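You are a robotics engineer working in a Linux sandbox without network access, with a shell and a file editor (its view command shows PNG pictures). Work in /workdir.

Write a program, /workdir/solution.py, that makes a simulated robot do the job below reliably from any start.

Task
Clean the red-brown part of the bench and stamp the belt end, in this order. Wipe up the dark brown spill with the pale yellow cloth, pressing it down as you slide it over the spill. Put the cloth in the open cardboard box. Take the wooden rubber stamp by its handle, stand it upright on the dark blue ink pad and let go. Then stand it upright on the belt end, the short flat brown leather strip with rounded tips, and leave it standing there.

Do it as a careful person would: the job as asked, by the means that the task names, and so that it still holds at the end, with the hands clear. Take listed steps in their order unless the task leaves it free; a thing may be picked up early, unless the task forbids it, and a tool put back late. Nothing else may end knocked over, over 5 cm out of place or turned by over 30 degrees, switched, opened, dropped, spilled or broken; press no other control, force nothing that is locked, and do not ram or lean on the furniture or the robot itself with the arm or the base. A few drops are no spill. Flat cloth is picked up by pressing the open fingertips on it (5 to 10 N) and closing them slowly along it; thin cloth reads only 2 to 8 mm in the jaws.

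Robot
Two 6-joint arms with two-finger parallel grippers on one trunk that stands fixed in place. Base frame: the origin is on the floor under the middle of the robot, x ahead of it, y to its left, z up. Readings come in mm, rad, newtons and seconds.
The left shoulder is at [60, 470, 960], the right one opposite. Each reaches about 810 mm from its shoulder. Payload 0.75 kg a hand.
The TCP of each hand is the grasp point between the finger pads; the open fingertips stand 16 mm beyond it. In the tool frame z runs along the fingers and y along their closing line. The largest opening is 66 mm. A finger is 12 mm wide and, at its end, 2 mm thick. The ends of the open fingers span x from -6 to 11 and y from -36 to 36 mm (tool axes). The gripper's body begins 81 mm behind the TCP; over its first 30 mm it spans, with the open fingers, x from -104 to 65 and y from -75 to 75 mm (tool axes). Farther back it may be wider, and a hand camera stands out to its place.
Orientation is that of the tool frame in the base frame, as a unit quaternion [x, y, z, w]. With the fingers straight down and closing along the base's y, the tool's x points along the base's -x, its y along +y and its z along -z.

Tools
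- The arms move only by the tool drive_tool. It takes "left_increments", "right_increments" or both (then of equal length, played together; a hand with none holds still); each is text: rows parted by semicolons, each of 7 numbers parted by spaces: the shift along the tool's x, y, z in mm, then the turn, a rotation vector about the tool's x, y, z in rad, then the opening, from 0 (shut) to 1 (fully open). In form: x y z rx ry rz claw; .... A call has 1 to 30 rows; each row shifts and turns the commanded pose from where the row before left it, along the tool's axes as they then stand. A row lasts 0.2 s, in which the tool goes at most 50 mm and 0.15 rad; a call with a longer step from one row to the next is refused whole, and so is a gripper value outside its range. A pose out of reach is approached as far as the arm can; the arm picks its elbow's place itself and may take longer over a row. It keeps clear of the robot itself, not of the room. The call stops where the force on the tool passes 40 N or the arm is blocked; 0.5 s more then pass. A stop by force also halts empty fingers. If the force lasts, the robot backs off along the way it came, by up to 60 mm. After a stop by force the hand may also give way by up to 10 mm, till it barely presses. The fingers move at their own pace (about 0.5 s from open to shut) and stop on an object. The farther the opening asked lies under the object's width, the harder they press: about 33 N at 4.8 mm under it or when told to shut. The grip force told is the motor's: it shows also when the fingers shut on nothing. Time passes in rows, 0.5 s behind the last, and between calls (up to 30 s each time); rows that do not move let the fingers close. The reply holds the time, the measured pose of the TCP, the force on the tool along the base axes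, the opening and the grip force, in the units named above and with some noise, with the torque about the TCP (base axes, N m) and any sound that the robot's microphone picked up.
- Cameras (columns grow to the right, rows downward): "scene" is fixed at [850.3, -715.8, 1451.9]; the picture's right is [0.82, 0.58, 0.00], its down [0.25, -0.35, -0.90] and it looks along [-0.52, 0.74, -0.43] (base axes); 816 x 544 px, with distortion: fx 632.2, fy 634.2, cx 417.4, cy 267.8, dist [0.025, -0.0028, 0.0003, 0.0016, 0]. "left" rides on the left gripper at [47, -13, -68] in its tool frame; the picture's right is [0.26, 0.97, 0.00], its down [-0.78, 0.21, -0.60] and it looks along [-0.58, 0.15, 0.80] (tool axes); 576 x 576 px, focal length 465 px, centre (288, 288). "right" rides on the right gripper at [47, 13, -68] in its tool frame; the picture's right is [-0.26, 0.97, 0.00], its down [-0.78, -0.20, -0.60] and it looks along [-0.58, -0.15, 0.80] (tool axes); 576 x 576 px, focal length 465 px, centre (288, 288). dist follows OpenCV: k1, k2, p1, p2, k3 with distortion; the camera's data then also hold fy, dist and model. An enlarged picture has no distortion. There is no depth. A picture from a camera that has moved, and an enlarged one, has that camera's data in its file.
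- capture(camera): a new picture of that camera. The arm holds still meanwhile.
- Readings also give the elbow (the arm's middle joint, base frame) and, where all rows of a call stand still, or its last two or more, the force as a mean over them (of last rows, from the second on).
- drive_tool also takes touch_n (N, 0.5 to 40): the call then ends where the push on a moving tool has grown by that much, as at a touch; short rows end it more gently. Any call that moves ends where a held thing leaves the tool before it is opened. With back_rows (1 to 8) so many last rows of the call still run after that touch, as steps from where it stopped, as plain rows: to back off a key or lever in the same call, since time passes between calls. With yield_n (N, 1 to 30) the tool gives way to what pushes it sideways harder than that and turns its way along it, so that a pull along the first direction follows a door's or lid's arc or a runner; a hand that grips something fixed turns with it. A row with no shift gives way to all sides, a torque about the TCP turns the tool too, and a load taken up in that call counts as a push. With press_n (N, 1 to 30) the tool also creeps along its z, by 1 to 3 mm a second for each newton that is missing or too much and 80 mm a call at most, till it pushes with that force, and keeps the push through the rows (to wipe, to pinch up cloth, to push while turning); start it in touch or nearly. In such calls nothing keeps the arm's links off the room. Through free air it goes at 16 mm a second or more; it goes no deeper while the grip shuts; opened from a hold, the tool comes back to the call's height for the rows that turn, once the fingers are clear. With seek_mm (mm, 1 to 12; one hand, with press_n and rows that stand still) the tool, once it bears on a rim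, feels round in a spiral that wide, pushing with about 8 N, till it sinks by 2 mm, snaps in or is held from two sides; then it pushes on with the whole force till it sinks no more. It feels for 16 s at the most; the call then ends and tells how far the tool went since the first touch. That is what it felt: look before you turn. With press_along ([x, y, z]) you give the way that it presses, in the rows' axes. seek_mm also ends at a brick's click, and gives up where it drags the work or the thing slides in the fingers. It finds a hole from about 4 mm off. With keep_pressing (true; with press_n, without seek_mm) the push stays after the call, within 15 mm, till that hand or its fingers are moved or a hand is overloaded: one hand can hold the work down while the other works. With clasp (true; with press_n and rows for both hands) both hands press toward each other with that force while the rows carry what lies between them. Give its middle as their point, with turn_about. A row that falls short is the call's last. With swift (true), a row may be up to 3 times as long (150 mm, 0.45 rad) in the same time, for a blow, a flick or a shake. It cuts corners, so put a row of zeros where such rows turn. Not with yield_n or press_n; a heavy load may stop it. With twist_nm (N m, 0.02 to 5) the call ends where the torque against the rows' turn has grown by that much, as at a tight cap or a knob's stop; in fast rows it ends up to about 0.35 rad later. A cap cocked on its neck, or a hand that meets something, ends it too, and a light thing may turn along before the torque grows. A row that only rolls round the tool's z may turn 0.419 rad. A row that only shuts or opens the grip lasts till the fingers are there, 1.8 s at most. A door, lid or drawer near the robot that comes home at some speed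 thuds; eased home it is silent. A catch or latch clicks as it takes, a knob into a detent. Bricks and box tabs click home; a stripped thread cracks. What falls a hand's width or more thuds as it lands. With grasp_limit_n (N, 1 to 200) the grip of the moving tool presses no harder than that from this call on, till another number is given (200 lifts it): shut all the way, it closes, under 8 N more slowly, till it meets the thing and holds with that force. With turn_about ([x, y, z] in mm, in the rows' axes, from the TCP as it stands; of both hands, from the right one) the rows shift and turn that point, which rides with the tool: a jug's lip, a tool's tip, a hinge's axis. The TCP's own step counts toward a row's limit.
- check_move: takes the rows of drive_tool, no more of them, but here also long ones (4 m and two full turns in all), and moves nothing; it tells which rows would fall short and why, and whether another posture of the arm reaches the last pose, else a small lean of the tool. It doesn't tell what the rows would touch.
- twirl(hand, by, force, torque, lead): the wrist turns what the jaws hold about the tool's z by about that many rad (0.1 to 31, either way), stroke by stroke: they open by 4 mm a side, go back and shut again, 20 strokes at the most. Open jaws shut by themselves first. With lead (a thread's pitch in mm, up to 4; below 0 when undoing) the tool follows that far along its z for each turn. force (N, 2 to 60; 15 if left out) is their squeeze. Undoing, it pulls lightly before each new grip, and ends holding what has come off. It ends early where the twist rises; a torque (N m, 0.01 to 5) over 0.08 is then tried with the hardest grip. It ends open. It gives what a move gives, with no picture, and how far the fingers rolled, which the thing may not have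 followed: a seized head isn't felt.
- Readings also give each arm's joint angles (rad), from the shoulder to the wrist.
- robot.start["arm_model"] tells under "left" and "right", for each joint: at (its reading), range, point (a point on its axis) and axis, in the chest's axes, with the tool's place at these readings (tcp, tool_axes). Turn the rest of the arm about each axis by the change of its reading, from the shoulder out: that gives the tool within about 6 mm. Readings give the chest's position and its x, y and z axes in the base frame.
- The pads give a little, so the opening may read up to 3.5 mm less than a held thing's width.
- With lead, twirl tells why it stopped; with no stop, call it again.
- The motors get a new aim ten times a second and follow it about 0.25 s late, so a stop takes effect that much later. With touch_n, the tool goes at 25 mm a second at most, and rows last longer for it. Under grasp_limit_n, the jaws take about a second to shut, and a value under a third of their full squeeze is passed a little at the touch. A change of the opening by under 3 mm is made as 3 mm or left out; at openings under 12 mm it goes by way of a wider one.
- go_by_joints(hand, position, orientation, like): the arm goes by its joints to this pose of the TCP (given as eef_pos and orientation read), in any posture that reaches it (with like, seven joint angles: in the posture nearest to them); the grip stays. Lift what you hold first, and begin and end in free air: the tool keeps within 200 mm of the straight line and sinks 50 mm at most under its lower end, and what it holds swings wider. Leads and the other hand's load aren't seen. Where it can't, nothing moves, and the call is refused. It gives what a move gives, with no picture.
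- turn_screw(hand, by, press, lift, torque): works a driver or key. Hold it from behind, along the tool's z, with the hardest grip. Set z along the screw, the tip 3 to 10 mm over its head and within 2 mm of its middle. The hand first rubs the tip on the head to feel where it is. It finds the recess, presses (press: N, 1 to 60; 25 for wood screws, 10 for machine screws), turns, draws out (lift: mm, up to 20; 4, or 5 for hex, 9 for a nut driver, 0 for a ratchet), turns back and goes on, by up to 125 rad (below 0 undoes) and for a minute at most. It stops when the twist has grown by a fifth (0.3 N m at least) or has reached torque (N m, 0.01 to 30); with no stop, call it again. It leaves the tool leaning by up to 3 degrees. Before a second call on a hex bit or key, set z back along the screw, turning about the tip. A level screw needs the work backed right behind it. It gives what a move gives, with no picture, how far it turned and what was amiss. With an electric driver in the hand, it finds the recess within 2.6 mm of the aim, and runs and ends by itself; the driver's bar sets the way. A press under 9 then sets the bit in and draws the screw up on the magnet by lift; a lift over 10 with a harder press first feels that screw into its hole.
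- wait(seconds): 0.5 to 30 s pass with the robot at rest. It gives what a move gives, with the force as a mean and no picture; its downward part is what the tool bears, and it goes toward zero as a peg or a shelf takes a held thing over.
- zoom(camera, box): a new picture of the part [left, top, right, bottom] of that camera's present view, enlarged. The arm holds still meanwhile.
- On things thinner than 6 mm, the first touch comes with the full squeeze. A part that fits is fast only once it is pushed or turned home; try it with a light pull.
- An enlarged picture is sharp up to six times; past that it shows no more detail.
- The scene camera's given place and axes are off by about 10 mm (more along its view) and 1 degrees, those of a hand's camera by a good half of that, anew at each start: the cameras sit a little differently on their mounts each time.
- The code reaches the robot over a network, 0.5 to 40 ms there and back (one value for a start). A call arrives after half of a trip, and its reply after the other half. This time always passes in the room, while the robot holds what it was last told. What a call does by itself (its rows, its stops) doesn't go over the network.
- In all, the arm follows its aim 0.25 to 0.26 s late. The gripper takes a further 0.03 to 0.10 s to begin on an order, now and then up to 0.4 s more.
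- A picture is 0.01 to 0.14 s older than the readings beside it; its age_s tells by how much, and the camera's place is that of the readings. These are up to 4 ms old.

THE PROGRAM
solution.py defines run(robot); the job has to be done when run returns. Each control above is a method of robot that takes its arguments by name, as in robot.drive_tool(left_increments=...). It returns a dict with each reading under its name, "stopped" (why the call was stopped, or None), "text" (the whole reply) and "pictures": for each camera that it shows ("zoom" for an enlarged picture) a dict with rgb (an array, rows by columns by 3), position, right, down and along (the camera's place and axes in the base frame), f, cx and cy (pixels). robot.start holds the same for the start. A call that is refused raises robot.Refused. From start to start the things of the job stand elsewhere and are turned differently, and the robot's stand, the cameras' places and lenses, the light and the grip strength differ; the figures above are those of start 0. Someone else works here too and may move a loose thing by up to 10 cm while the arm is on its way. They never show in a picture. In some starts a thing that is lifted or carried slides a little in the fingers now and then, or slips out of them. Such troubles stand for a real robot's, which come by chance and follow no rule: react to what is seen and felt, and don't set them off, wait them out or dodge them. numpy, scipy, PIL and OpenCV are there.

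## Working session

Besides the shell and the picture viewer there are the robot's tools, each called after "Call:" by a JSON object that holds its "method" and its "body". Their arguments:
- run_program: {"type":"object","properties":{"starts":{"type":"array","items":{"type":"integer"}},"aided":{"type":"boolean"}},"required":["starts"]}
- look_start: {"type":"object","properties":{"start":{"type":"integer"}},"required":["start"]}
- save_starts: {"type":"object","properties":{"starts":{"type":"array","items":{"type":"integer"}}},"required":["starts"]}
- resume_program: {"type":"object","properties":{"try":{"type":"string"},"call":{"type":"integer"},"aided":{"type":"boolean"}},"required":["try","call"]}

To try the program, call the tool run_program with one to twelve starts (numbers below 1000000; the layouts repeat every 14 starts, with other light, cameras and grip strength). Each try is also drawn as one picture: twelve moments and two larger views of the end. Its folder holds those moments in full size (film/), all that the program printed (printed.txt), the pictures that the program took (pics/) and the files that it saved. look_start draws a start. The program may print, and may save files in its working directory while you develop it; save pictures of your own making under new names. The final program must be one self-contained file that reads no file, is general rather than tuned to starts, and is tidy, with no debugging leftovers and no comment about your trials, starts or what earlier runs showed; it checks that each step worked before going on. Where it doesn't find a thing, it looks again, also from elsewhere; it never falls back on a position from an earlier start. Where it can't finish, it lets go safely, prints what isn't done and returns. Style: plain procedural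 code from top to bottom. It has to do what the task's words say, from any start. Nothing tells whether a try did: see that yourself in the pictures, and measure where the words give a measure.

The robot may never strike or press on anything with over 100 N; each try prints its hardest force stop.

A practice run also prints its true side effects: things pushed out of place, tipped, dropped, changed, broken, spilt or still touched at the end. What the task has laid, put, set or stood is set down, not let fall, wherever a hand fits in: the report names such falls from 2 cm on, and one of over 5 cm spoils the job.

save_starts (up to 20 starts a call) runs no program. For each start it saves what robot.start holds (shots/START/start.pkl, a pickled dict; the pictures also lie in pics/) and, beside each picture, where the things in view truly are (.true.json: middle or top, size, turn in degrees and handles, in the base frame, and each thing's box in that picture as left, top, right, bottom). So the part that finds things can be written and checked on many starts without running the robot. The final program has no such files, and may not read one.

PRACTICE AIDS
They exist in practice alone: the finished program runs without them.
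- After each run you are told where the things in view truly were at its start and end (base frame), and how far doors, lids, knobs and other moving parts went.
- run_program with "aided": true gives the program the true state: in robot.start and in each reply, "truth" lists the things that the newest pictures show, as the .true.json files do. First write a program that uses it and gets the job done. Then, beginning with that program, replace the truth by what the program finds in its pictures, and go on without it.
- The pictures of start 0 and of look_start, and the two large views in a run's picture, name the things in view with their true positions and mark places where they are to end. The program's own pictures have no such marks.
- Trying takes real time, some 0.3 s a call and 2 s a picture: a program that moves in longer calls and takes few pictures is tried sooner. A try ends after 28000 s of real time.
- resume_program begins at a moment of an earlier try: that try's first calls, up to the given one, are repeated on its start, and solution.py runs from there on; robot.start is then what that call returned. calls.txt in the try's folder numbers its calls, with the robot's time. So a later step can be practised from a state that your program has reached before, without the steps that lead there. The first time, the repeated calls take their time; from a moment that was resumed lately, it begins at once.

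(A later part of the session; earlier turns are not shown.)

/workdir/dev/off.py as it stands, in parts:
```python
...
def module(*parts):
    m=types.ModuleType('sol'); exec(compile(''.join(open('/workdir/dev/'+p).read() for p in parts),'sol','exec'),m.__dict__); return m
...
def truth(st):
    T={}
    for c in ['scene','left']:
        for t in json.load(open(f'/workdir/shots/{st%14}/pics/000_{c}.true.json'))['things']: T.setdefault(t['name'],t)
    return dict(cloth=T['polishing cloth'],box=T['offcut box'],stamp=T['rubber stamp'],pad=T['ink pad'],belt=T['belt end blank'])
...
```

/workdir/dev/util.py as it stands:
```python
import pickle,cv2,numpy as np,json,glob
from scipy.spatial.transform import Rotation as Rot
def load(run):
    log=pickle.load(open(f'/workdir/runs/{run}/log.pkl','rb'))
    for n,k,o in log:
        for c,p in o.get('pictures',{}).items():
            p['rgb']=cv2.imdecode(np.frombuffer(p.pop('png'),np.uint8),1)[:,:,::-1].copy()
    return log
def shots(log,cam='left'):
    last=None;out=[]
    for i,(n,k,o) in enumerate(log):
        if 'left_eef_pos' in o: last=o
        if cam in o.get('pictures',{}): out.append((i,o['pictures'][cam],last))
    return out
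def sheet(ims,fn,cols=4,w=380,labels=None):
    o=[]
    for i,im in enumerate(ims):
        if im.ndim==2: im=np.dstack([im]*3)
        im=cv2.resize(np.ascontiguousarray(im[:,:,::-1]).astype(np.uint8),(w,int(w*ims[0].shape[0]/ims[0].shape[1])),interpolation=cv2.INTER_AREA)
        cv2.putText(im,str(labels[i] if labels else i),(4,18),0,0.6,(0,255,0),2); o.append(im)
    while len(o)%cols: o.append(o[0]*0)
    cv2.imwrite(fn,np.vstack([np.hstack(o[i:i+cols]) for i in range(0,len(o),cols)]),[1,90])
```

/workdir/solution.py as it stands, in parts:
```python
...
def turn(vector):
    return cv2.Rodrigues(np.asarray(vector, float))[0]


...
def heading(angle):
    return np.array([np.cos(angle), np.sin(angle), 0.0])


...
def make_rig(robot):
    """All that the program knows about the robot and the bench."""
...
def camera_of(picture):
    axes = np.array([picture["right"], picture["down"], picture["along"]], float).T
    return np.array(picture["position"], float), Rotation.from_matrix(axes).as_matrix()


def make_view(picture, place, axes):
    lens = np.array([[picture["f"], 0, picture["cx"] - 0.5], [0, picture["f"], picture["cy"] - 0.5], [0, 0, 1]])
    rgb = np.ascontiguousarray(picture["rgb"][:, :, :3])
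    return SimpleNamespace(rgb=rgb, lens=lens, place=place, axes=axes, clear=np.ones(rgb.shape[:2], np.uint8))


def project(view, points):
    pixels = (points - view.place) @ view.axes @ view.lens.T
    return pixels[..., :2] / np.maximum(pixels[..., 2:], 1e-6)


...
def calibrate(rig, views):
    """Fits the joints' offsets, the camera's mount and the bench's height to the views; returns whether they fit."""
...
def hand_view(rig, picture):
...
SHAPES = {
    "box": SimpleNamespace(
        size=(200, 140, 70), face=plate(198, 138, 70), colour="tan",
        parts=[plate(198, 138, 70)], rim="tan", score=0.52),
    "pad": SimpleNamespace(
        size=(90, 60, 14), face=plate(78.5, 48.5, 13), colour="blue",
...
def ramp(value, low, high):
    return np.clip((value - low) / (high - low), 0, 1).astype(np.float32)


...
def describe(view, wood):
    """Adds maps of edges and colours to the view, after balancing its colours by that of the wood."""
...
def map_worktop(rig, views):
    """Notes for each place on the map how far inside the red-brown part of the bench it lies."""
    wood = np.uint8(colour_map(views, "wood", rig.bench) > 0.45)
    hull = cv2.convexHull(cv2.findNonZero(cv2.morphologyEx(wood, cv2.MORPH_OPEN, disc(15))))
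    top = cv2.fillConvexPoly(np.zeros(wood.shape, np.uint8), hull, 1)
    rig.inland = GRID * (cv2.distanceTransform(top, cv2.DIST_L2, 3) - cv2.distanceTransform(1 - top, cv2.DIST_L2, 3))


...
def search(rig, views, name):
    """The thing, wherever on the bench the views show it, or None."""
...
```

View /workdir/runs/026_start654184/film.png

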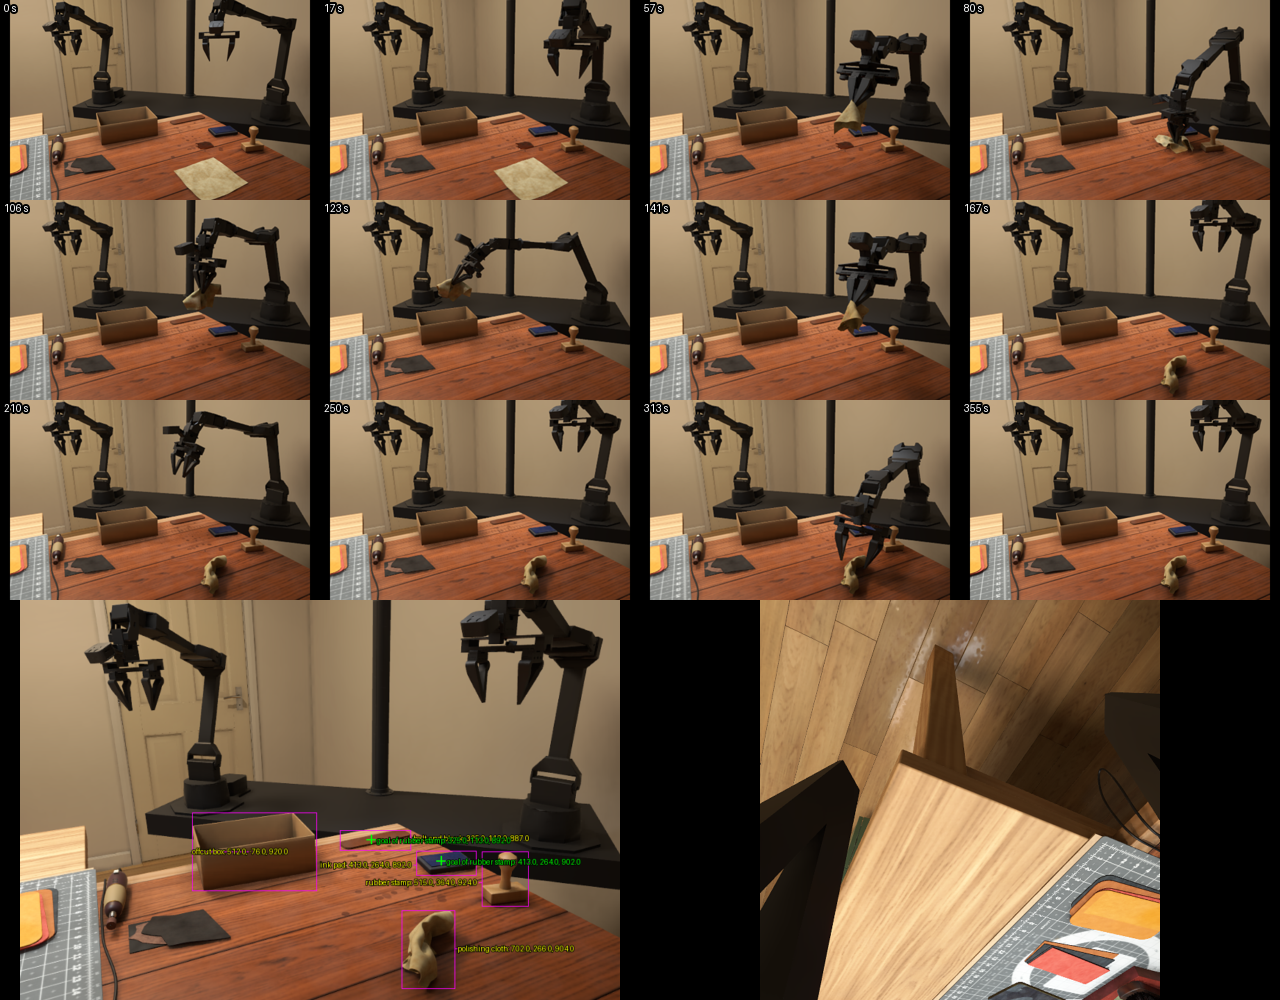

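```bash
cd /workdir/dev; cat > pk2.py <<'EOF'
# pk2.py out run first last: all pictures of a run's pics/ in that range of numbers
import sys,glob,cv2,numpy as np
from util import sheet
P=[p for p in sorted(glob.glob(f'../runs/{sys.argv[2]}/pics/*.png')) if int(sys.argv[3])<=int(p.split('/')[-1][:3])<=int(sys.argv[4])]
sheet([cv2.resize(cv2.imread(p),(576,576))[:,:,::-1] for p in P],sys.argv[1],6 if len(P)>12 else 4,260 if len(P)>12 else 380,[p.split('/')[-1][:3] for p in P])
EOF
python pk2.py a.jpg 026_start654184 28 400; python pk2.py b.jpg 026_start281052 28 180; grep -n "" ../runs/026_start654184/calls.txt | cut -d: -f2 | sed -n 48,110p | tr '\n' ';'
```

```text
48 103.8 s drive_tool;49 106.3 s drive_tool;50 107.3 s drive_tool;51 109.1 s drive_tool;52 110.1 s wait;53 110.1 s capture;54 113.9 s drive_tool;55 115.4 s wait;56 115.4 s capture;57 116.3 s drive_tool;58 119.0 s drive_tool;59 120.0 s wait;60 120.0 s capture;61 123.0 s drive_tool;62 124.5 s wait;63 124.5 s capture;64 125.5 s drive_tool;65 128.4 s drive_tool;66 129.4 s wait;67 129.4 s capture;68 132.4 s drive_tool;69 133.9 s wait;70 133.9 s capture;71 134.8 s drive_tool;72 137.6 s drive_tool;73 138.6 s wait;74 138.6 s capture;75 141.1 s drive_tool;76 143.9 s drive_tool;77 146.9 s drive_tool;78 148.6 s drive_tool;79 151.1 s drive_tool;80 154.3 s drive_tool;81 155.3 s wait;82 155.3 s capture;83 158.3 s drive_tool;84 159.3 s wait;85 159.3 s capture;86 162.3 s drive_tool;87 163.3 s wait;88 163.3 s capture;89 165.9 s drive_tool;90 166.9 s wait;91 166.9 s capture;92 168.5 s drive_tool;93 169.5 s wait;94 169.5 s capture;95 171.0 s drive_tool;96 172.0 s wait;97 172.0 s capture;98 173.9 s drive_tool;99 174.9 s wait;100 174.9 s capture;101 177.2 s drive_tool;102 178.2 s wait;103 178.2 s capture;104 181.2 s drive_tool;105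 182.2 s wait;106 182.3 s capture;107 183.8 s drive_tool;108 184.8 s wait;109 184.8 s capture;110 187.9 s drive_tool;
```

View /workdir/dev/a.jpg

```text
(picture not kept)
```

View /workdir/dev/b.jpg

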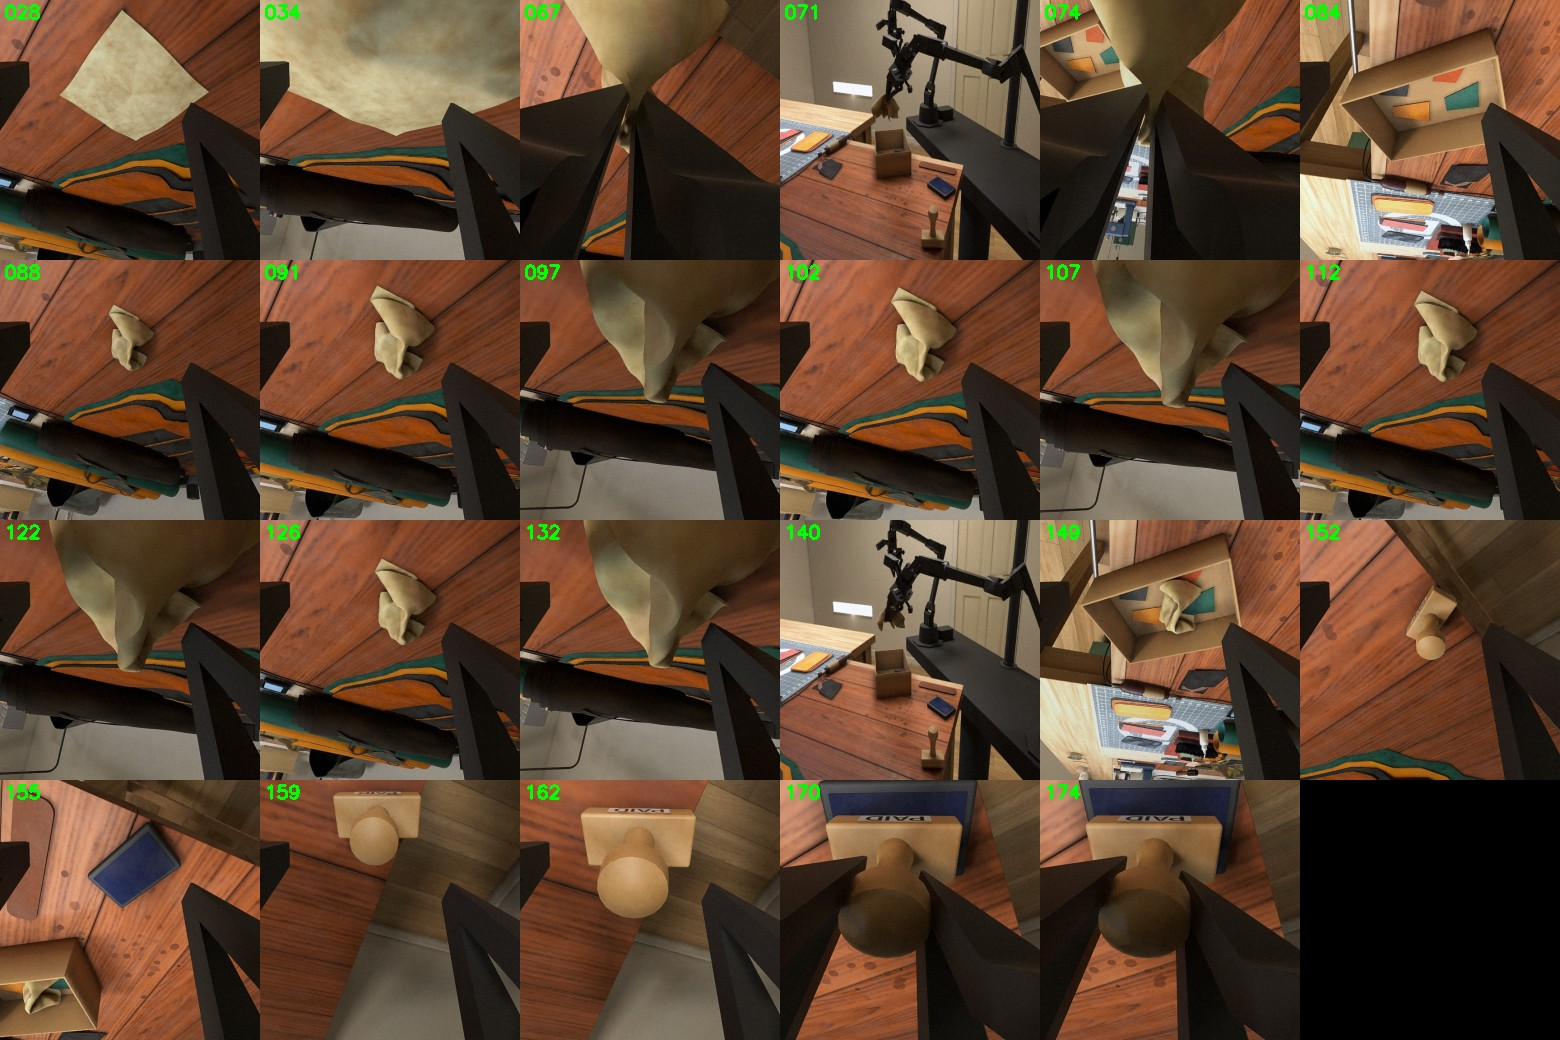

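Call:
{"method": "save_starts", "body": {"starts": [654184,281052]}}

```text
shots/654184: start.pkl, pics/000_scene.true.json, pics/000_right.true.json, pics/000_left.true.json
shots/281052: start.pkl, pics/000_scene.true.json, pics/000_right.true.json, pics/000_left.true.json
```

```bash
cd /workdir/dev && cat > t41.py <<'EOF'
import glob,cv2,numpy as np,json
from util import sheet
ims=[];lab=[]
for run,box in (('026_start654184',(512,-76,920)),('026_start281052',(489,-6,920)),('026_start509083',(466,-12,920))):
    P=sorted(glob.glob(f'../runs/{run}/pics/*_scene.png')); g0=None
    for p in (P+P[-1:]*3)[:4]:
        c=json.load(open(p[:-4]+'.json')); im=cv2.imread(p)[:,:,::-1]
        d=np.array(box)-c['position']; z=d@c['along']; u=int(c['cx']+c['f']*(d@c['right'])/z); v=int(c['cy']+c['f']*(d@c['down'])/z)
        crop=im[v-70:v+70,u-95:u+95]; g=np.float32(crop.mean(axis=2)); g0=g if g0 is None else g0
        print(run,p[-13:-10],c['position'],c['along'],c['age_s'],np.round(cv2.phaseCorrelate(g0,g,cv2.createHanningWindow(g.shape[::-1],5))[0],2),crop.mean().round(1),(g-cv2.medianBlur(g,3)).std().round(2))
        ims.append(cv2.resize(crop,None,fx=2,fy=2,interpolation=cv2.INTER_NEAREST)); lab.append(p[-13:-10])
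sheet(ims,'a.jpg',4,380,lab)
EOF
python t41.py; grep -h "box kept" ../runs/01[5-9]*/notes.txt | awk '{print $5}' | sort | tr '\n' ' '
```

```text
026_start654184 000 [1238.3, 330.9, 1248.8] [-0.9097, -0.3131, -0.2728] 0.036 [-0.  0.] 59.0 4.88
026_start654184 071 [1238.3, 330.9, 1248.8] [-0.9097, -0.3131, -0.2728] 0.027 [0.01 0.01] 58.4 4.77
026_start654184 079 [1238.3, 330.9, 1248.8] [-0.9097, -0.3131, -0.2728] 0.046 [-0.07  0.  ] 60.0 4.88
026_start654184 087 [1238.3, 330.9, 1248.8] [-0.9097, -0.3131, -0.2728] 0.048 [-0.04  0.03] 60.0 4.86
026_start281052 000 [765.2, 838.8, 1269.9] [-0.3944, -0.8723, -0.2889] 0.071 [-0.  0.] 75.7 5.02
026_start281052 071 [765.2, 838.8, 1269.9] [-0.3944, -0.8723, -0.2889] 0.083 [ 0.03 -0.07] 73.9 4.25
026_start281052 140 [765.2, 838.8, 1269.9] [-0.3944, -0.8723, -0.2889] 0.07 [ 0.08 -0.08] 76.5 4.36
026_start281052 140 [765.2, 838.8, 1269.9] [-0.3944, -0.8723, -0.2889] 0.07 [ 0.08 -0.08] 76.5 4.36
026_start509083 000 [1287.9, -79.7, 1315.9] [-0.9448, 0.0773, -0.3183] 0.085 [0. 0.] 71.5 4.27
026_start509083 072 [1287.9, -79.7, 1315.9] [-0.9448, 0.0773, -0.3183] 0.078 [0.01 0.04] 69.5 4.25
026_start509083 072 [1287.9, -79.7, 1315.9] [-0.9448, 0.0773, -0.3183] 0.078 [0.01 0.04] 69.5 4.25
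026_start509083 072 [1287.9, -79.7, 1315.9] [-0.9448, 0.0773, -0.3183] 0.078 [0.01 0.04] 69.5 4.25
0.05 0.25 0.32 0.42 0.5 0.53 0.57 0.59 0.6 0.6 0.61 0.62 0.62 0.63 0.65 0.66 0.67 0.72 0.72 0.73 0.73 0.74 0.75 0.76 0.77 0.79 0.81 0.82 0.82 0.83 0.84 0.84 0.85 0.85 0.85 0.86 0.87 0.89 0.91 0.91 0.91 0.93 0.94 0.94 0.95 0.95 
```

View /workdir/dev/a.jpg

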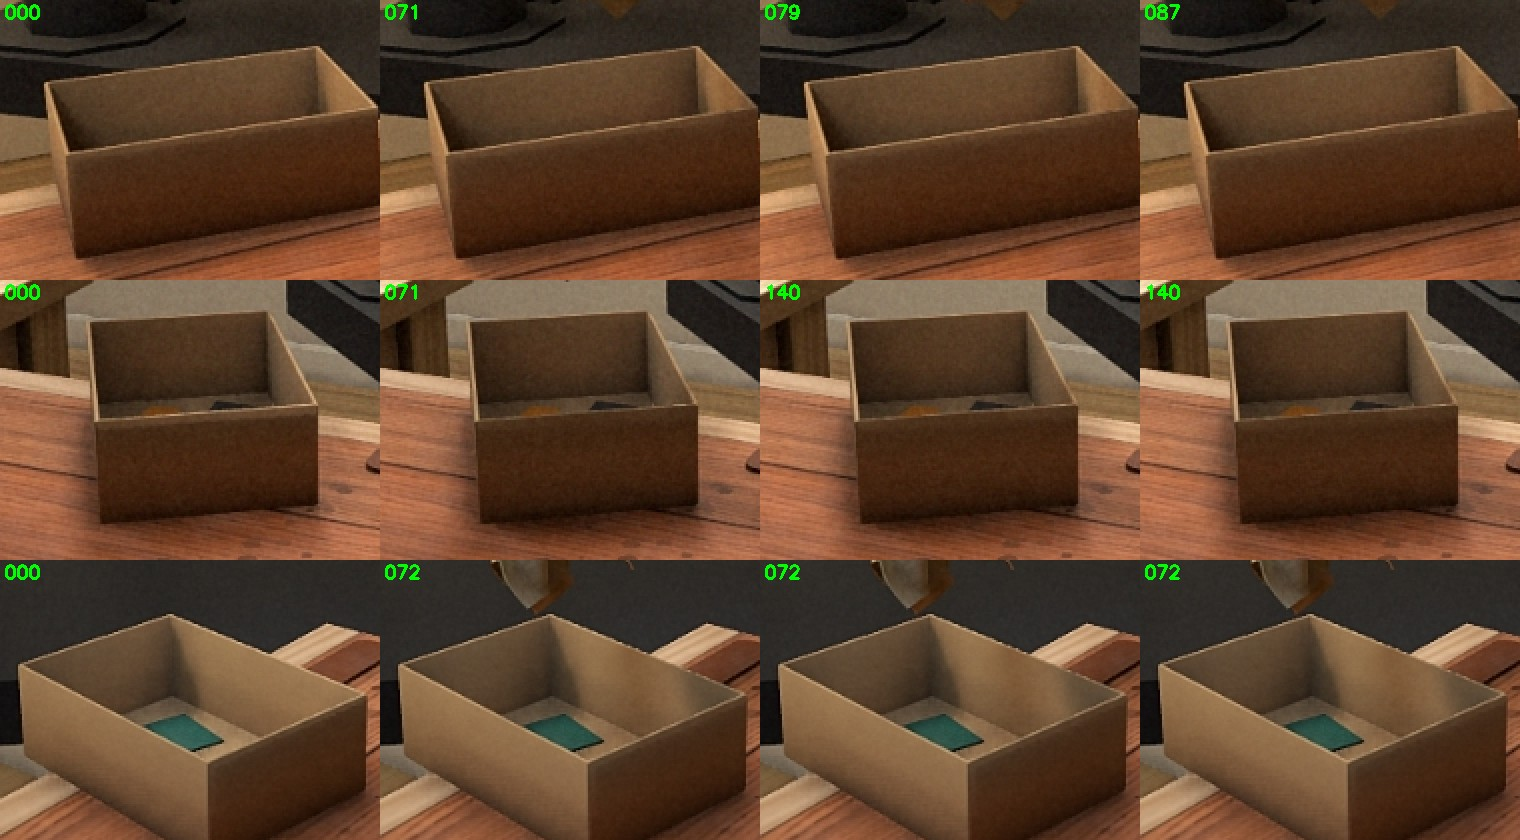

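```bash
cd /workdir/dev && cat > t42.py <<'EOF'
from off import *
m=module('../solution.py')
def pic(p):
    c=json.load(open(p[:-4]+'.json')); c['rgb']=cv2.imread(p)[:,:,::-1]; return c
def slopes(rgb,s):
    g=np.log(cv2.GaussianBlur(np.float32(rgb).sum(axis=2),(0,0),s)+60)
    return cv2.Sobel(g,-1,1,0)+1j*cv2.Sobel(g,-1,0,1)
def corr(a,b): return np.vdot(a,b).real/np.linalg.norm(a)/np.linalg.norm(b)
rows=[]
for d in sorted(glob.glob('../runs/01[5689]_*')+glob.glob('../runs/02[0146]_*')):
    s=int(d.split('start')[1]); P=[p for p in sorted(glob.glob(d+'/pics/*_scene.png'))]
    P=[p for p in P if cv2.imread(p).shape[:2]==(544,816) and 'dist' in json.load(open(p[:-4]+'.json'))]
    if len(P)<2: continue
    T=truth(s)['box']; place=np.r_[T['middle'][:2],885.]; yaw=np.radians([v for k,v in T.items() if 'turn' in k][0]); axes=m.turn(m.UP*yaw); face=m.SHAPES['box'].face
    for a,b in zip(P,P[1:]):
        A,B=pic(a),pic(b); v=m.make_view(A,*m.camera_of(A))
        hull=cv2.convexHull(np.int32(m.project(v,place+np.vstack([face,face*[1,1,0]])@axes.T))); I=cv2.fillConvexPoly(np.zeros((544,816),np.uint8),hull,1)>0
        ea,eb=[m.describe(m.make_view(x,*m.camera_of(x)),200*m.WOOD).edges[I] for x in (A,B)]
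        old=np.vdot(ea,eb).real/np.vdot(ea,ea).real; out=[old]
        ga=slopes(A['rgb'],1.3); out.append(corr(ga[I],slopes(B['rgb'],1.3)[I]))
        for far in (10,20):
            w=[]
            for ang in np.arange(0,6.28,.785):
                sh=m.project(v,place+35*m.UP+far*m.heading(ang))-m.project(v,place+35*m.UP)
                w.append(corr(ga[I],slopes(cv2.warpAffine(B['rgb'].copy(),np.float32([[1,0,sh[0]],[0,1,sh[1]]]),(816,544)),1.3)[I]))
            out.append(max(w))
        rows.append(out); print(d[8:],b[-13:-10],np.array(out)) if out[1]<.9 or old<.62 else 0
R=np.array(rows); print(len(R)); print(np.percentile(R,[0,5,10,50,90,100],axis=0))
EOF
python t42.py
```

```text
Traceback (most recent call last):
  File "/workdir/dev/t42.py", line 14, in <module>
    T=truth(s)['box']; place=np.r_[T['middle'][:2],885.]; yaw=np.radians([v for k,v in T.items() if 'turn' in k][0]); axes=m.turn(m.UP*yaw); face=m.SHAPES['box'].face
                                   ~^^^^^^^^^^
KeyError: 'middle'
```

```bash
cd /workdir/dev && cat > fin.py <<'EOF'
# offline rig for a try of a tidy build (needs shots/<start>)
from off import *
def rig_of(m,run):
    start=pickle.load(open(f'../shots/{run.split("start")[1]}/start.pkl','rb')); rig=m.make_rig(types.SimpleNamespace(start=start))
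    def view(p):
        if type(p) is int: p=f'../runs/{run}/pics/{p:03d}_left.png'
        c=json.load(open(p[:-4]+'.json')); c['rgb']=cv2.imread(p)[:,:,::-1]; return m.hand_view(rig,c)
    V=[view(p) for p in sorted(glob.glob(f'../runs/{run}/pics/*_left.png'))[:8]]
    assert m.calibrate(rig,V); V=[m.describe(v,rig.wood) for v in V]; m.map_worktop(rig,V)
    for n in ["stamp","box","pad","belt","cloth","spill"]: rig.things[n]=m.search(rig,V,n)
    return rig,lambda i:m.describe(view(i),rig.wood)
EOF
cat > t43.py <<'EOF'
from fin import *
m=module('../solution.py'); ims=[];lab=[]
for run,ids in (('026_start654184',[28,108,135,140]),('026_start281052',[28,91,97,132])):
    rig,view=rig_of(m,run); print(rig.wood)
    for i in ids:
        v=view(i); f=m.search(rig,[v],'cloth'); print(run,i,f and (f.place.round(),len(f.places)*4))
        rgb=np.minimum(cv2.GaussianBlur(v.rgb*np.float32(m.WOOD*rig.wood[0]/rig.wood),(0,0),1.),255); r,g,b=rgb.transpose(2,0,1)
        hue=np.degrees(np.arctan2(1.732*(g-b),2*r-g-b))-18; gr=np.log((g+5)/(r+5)/.575)
        cm=lambda x,lo,hi:cv2.applyColorMap(np.uint8(m.ramp(x,lo,hi)*255),cv2.COLORMAP_JET)[:,:,::-1]
        if i!=28: ims+=[v.rgb,np.uint8(v.colours['yellow']*255),cm(hue,0,32),cm(gr,0,.5)]; lab+=[i]*4
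sheet(ims,'a.jpg',8,195,lab)
EOF
python t43.py
```

```text
[188. 105.  67.]
026_start654184 28 (array([699., 257., 886.]), 19140)
026_start654184 108 None
026_start654184 135 (array([673., 261., 886.]), 1672)
026_start654184 140 None
[152.  89.  58.]
026_start281052 28 (array([700., 267., 884.]), 19848)
026_start281052 91 (array([731., 252., 884.]), 2388)
026_start281052 97 None
026_start281052 132 None
```

View /workdir/dev/a.jpg

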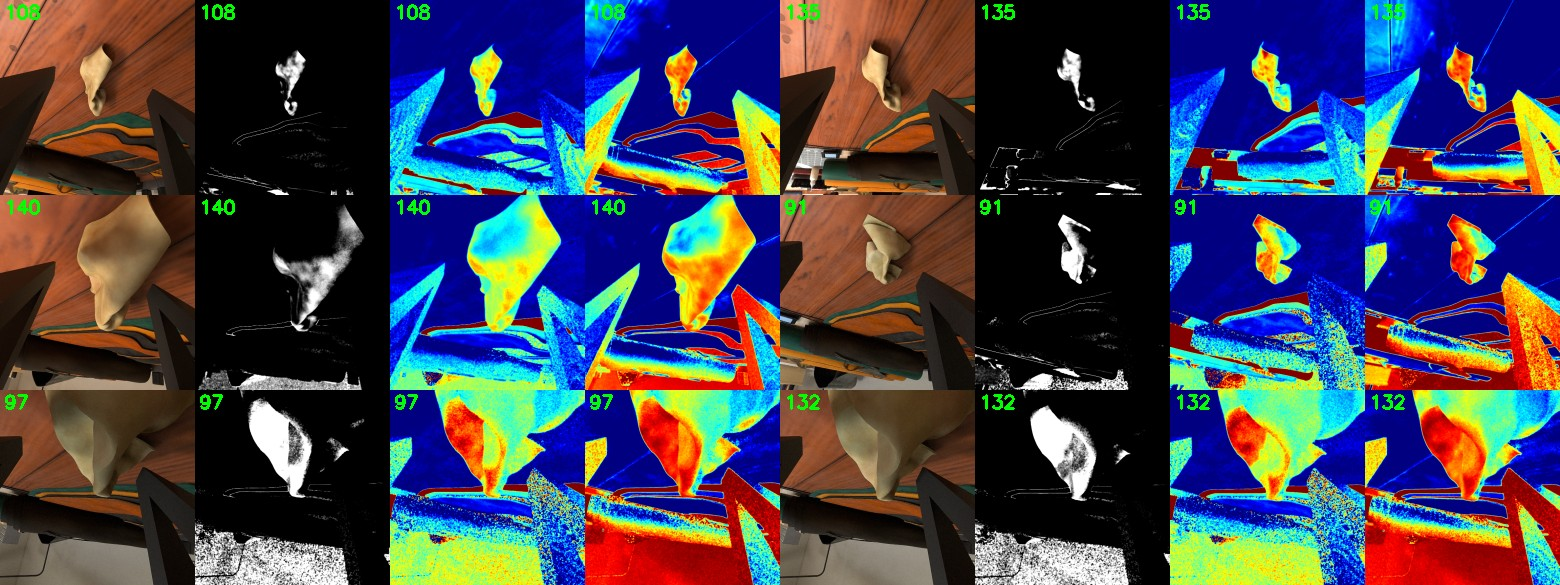

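Call:
{"method": "save_starts", "body": {"starts": [988330,813751,276726,710965,372712,59869,813378,356573,51010,559547,622912,441179,799342,573,207830,565545,733603,429958,256891,550878]}}

```text
shots/988330: start.pkl, pics/000_scene.true.json, pics/000_right.true.json, pics/000_left.true.json
shots/813751: start.pkl, pics/000_scene.true.json, pics/000_right.true.json, pics/000_left.true.json
shots/276726: start.pkl, pics/000_scene.true.json, pics/000_right.true.json, pics/000_left.true.json
shots/710965: start.pkl, pics/000_scene.true.json, pics/000_right.true.json, pics/000_left.true.json
shots/372712: start.pkl, pics/000_scene.true.json, pics/000_right.true.json, pics/000_left.true.json
shots/59869: start.pkl, pics/000_scene.true.json, pics/000_right.true.json, pics/000_left.true.json
shots/813378: start.pkl, pics/000_scene.true.json, pics/000_right.true.json, pics/000_left.true.json
shots/356573: start.pkl, pics/000_scene.true.json, pics/000_right.true.json, pics/000_left.true.json
shots/51010: start.pkl, pics/000_scene.true.json, pics/000_right.true.json, pics/000_left.true.json
shots/559547: start.pkl, pics/000_scene.true.json, pics/000_right.true.json, pics/000_left.true.json
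shots/622912: start.pkl, pics/000_scene.true.json, pics/000_right.true.json, pics/000_left.true.json
shots/441179: start.pkl, pics/000_scene.true.json, pics/000_right.true.json, pics/000_left.true.json
shots/799342: start.pkl, pics/000_scene.true.json, pics/000_right.true.json, pics/000_left.true.json
shots/573: start.pkl, pics/000_scene.true.json, pics/000_right.true.json, pics/000_left.true.json
shots/207830: start.pkl, pics/000_scene.true.json, pics/000_right.true.json, pics/000_left.true.json
shots/565545: start.pkl, pics/000_scene.true.json, pics/000_right.true.json, pics/000_left.true.json
shots/733603: start.pkl, pics/000_scene.true.json, pics/000_right.true.json, pics/000_left.true.json
shots/429958: start.pkl, pics/000_scene.true.json, pics/000_right.true.json, pics/000_left.true.json
shots/256891: start.pkl, pics/000_scene.true.json, pics/000_right.true.json, pics/000_left.true.json
shots/550878: start.pkl, pics/000_scene.true.json, pics/000_right.true.json, pics/000_left.true.json
```

Call:
{"method": "save_starts", "body": {"starts": [907683,547604,177459,443530,740051,782878,840825,542080,509083,631851,691366,278815,31675]}}

```text
shots/907683: start.pkl, pics/000_scene.true.json, pics/000_right.true.json, pics/000_left.true.json
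shots/547604: start.pkl, pics/000_scene.true.json, pics/000_right.true.json, pics/000_left.true.json
shots/177459: start.pkl, pics/000_scene.true.json, pics/000_right.true.json, pics/000_left.true.json
shots/443530: start.pkl, pics/000_scene.true.json, pics/000_right.true.json, pics/000_left.true.json
shots/740051: start.pkl, pics/000_scene.true.json, pics/000_right.true.json, pics/000_left.true.json
shots/782878: start.pkl, pics/000_scene.true.json, pics/000_right.true.json, pics/000_left.true.json
shots/840825: start.pkl, pics/000_scene.true.json, pics/000_right.true.json, pics/000_left.true.json
shots/542080: start.pkl, pics/000_scene.true.json, pics/000_right.true.json, pics/000_left.true.json
shots/509083: start.pkl, pics/000_scene.true.json, pics/000_right.true.json, pics/000_left.true.json
shots/631851: start.pkl, pics/000_scene.true.json, pics/000_right.true.json, pics/000_left.true.json
shots/691366: start.pkl, pics/000_scene.true.json, pics/000_right.true.json, pics/000_left.true.json
shots/278815: start.pkl, pics/000_scene.true.json, pics/000_right.true.json, pics/000_left.true.json
shots/31675: start.pkl, pics/000_scene.true.json, pics/000_right.true.json, pics/000_left.true.json
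```

```bash
cd /workdir/dev && python - <<'EOF'
from off import *
print(truth(1)['box'])
EOF
grep -h " in box" ../runs/01[5-9]*/notes.txt ../runs/020*/notes.txt | awk '{print $5 ($6=="None"?"":"*")}' | sort | tr '\n' ' '
cat >> fin.py <<'EOF'
def cached_rig(m,run):
    f=f'cache/{run}.pkl'
    if not os.path.exists(f):
        rig,_=rig_of(m,run); pickle.dump({k:v for k,v in vars(rig).items() if k not in ('robot','scene','reading')},open(f,'wb'))
    start=pickle.load(open(f'../shots/{run.split("start")[1]}/start.pkl','rb'))
    rig=types.SimpleNamespace(**pickle.load(open(f,'rb')),reading=start,robot=types.SimpleNamespace(start=start))
    def view(p):
        c=json.load(open(p[:-4]+'.json')); c['rgb']=cv2.imread(p)[:,:,::-1]; return m.describe(m.hand_view(rig,c),rig.wood)
    return rig,view,sorted(glob.glob(f'../runs/{run}/pics/*_left.png'))
FIN=[d[8:] for d in sorted(glob.glob('../runs/02[146]_start*')) if '590886' not in d]
EOF
for k in 0 1; do OMP_NUM_THREADS=1 python -c "
from fin import *
cv2.setNumThreads(1)
m=module('final_c.py')
for r in FIN[$k::2]: cached_rig(m,r)
" & done; wait; ls cache | wc -l
```

```text
{'name': 'offcut box', 'centre': [466.0, -12.0, 920.0], 'size': [200.0, 140.0, 70.0], 'yaw': 35.0, 'tilt': 0, 'foot_top_z': [885.0, 955.0], 'box': [306, 287, 489, 404]}
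0.0 0.0* 0.0* 0.0* 0.01* 0.02* 0.03* 0.03* 0.04 0.05 0.05* 0.05* 0.06 0.06 0.06 0.06 0.07 0.07 0.07 0.07 0.07 0.07* 0.08 0.08 0.08 0.09 0.09 0.09 0.09 0.1 0.1 0.1 0.1 0.1* 0.11 0.11 0.11 0.11 0.11 0.12 0.12 0.12 0.12 0.12 0.13 0.13 0.13 0.13 0.13 0.13 0.13* 0.15 0.15 0.16 0.18 0.2 50
```

```bash
cd /workdir/dev && sed -i "s/T\['middle'\]/T['centre']/; s/\[v for k,v in T.items() if 'turn' in k\]\[0\]/T['yaw']/" t42.py && python t42.py
```

```text
015_start83 069 [0.57 0.9  0.53 0.29]
015_start83 076 [0.59 0.92 0.53 0.27]
016_start123456 072 [0.61 0.85 0.59 0.33]
018_start2 109 [0.05 0.02 0.03 0.  ]
018_start2 146 [0.8  0.75 0.41 0.22]
018_start6 142 [ 0.25 -0.01  0.02  0.02]
019_start1 091 [0.54 0.47 0.19 0.14]
019_start1 096 [0.64 0.62 0.2  0.09]
019_start1 110 [0.72 0.62 0.2  0.05]
019_start1 115 [0.63 0.61 0.2  0.09]
019_start1 129 [0.69 0.58 0.19 0.1 ]
019_start1 134 [0.41 0.35 0.25 0.16]
019_start1 152 [0.54 0.47 0.19 0.11]
019_start1 156 [0.6  0.58 0.25 0.1 ]
019_start1 179 [0.68 0.54 0.19 0.09]
019_start1 183 [0.31 0.26 0.38 0.14]
019_start2 090 [0.71 0.58 0.28 0.17]
019_start2 095 [0.61 0.41 0.22 0.13]
019_start2 114 [0.64 0.22 0.13 0.14]
019_start2 119 [0.63 0.35 0.28 0.19]
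019_start2 123 [0.54 0.51 0.3  0.17]
019_start2 129 [0.86 0.82 0.4  0.18]
019_start6 089 [0.73 0.69 0.27 0.23]
019_start6 094 [0.63 0.63 0.24 0.14]
019_start6 098 [0.67 0.82 0.31 0.29]
020_start8 089 [0.78 0.87 0.58 0.39]
020_start8 096 [0.81 0.89 0.56 0.33]
021_start372712 069 [0.78 0.86 0.48 0.29]
021_start813751 071 [0.75 0.87 0.53 0.34]
021_start988330 072 [0.79 0.89 0.44 0.4 ]
024_start547604 069 [0.78 0.88 0.37 0.26]
024_start565545 070 [0.82 0.87 0.49 0.32]
024_start573 072 [0.79 0.87 0.51 0.17]
024_start733603 072 [0.76 0.86 0.44 0.26]
024_start799342 068 [0.9  0.85 0.4  0.28]
026_start281052 071 [0.52 0.89 0.43 0.29]
026_start281052 140 [0.58 0.96 0.48 0.32]
026_start654184 071 [0.58 0.97 0.41 0.37]
026_start654184 079 [0.58 0.98 0.38 0.36]
026_start654184 087 [0.58 0.98 0.38 0.35]
94
[[ 0.05 -0.01  0.02  0.  ]
 [ 0.53  0.35  0.19  0.09]
 [ 0.58  0.52  0.21  0.13]
 [ 0.78  0.94  0.45  0.29]
 [ 0.92  0.98  0.59  0.46]
 [ 0.95  0.99  0.72  0.6 ]]
```

```bash
cd /workdir/dev && python - <<'EOF'
s=open('t42.py').read()
s=s.replace("    return cv2.Sobel(g,-1,1,0)+1j*cv2.Sobel(g,-1,0,1)\n","    d=(cv2.Sobel(g,-1,1,0)+1j*cv2.Sobel(g,-1,0,1))/8\n    return d*np.abs(d)/(np.abs(d)**2+FL**2)\n")
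s=s.replace("/np.linalg.norm(a)/np.linalg.norm(b)","/np.vdot(a,a).real").replace("rows=[]","rows=[];FL=float(sys.argv[1]);ims=[];lab=[]")
s=s.replace("rows.append(out); print","\n        if '019_' in d and out[1]<.75 and len(ims)<32:\n            x,y,w,h=cv2.boundingRect(hull); ims+=[cv2.resize(np.ascontiguousarray(q['rgb'][max(y-25,0):y+h+10,max(x-10,0):x+w+10]),(200,150)) for q in (A,B)]; lab+=[d[-1]+':'+b[-13:-10],'%.2f'%out[1]]\n        rows.append(out); print").replace("out[1]<.9 or old<.62","out[1]<.87 or old<.62")
open('t42b.py','w').write(s+"sheet(ims,'a.jpg',8,195,lab)\n")
EOF
python t42b.py 0.03
```

```text
015_start83 069 [0.57 0.82 0.54 0.31]
015_start83 076 [0.59 0.87 0.58 0.28]
015_start97 069 [0.72 0.86 0.58 0.48]
016_start123456 072 [0.61 0.82 0.62 0.39]
018_start2 109 [ 0.05 -0.01  0.01  0.01]
018_start2 146 [0.8  0.79 0.45 0.27]
018_start6 142 [ 0.25 -0.04  0.01  0.02]
019_start1 091 [0.54 0.71 0.32 0.27]
019_start1 096 [0.64 0.66 0.28 0.13]
019_start1 110 [0.72 0.8  0.34 0.15]
019_start1 115 [0.63 0.66 0.28 0.13]
019_start1 129 [0.69 0.75 0.31 0.15]
019_start1 134 [0.41 0.39 0.32 0.16]
019_start1 152 [0.54 0.61 0.31 0.16]
019_start1 156 [0.6  0.64 0.32 0.13]
019_start1 179 [0.68 0.73 0.32 0.15]
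019_start1 183 [0.31 0.27 0.4  0.18]
019_start2 090 [0.71 0.78 0.4  0.26]
019_start2 095 [0.61 0.53 0.28 0.17]
019_start2 114 [0.64 0.45 0.25 0.13]
019_start2 119 [0.63 0.49 0.33 0.22]
019_start2 123 [0.54 0.55 0.32 0.2 ]
019_start6 089 [0.73 0.79 0.44 0.43]
019_start6 094 [0.63 0.59 0.29 0.27]
019_start6 098 [0.67 0.74 0.43 0.42]
021_start372712 069 [0.78 0.86 0.6  0.4 ]
024_start429958 071 [0.73 0.84 0.53 0.44]
024_start547604 069 [0.78 0.85 0.48 0.34]
024_start565545 070 [0.82 0.87 0.52 0.37]
024_start573 072 [0.79 0.83 0.54 0.25]
024_start733603 072 [0.76 0.84 0.54 0.33]
024_start799342 068 [0.9  0.85 0.41 0.28]
026_start281052 071 [0.52 0.81 0.52 0.38]
026_start281052 140 [0.58 0.94 0.6  0.44]
026_start654184 071 [0.58 0.93 0.57 0.53]
026_start654184 079 [0.58 0.94 0.56 0.53]
026_start654184 087 [0.58 0.93 0.55 0.51]
94
[[ 0.05 -0.04  0.01  0.01]
 [ 0.53  0.47  0.28  0.13]
 [ 0.58  0.62  0.32  0.15]
 [ 0.78  0.91  0.52  0.33]
 [ 0.92  0.98  0.6   0.48]
 [ 0.95  1.    0.69  0.59]]
```

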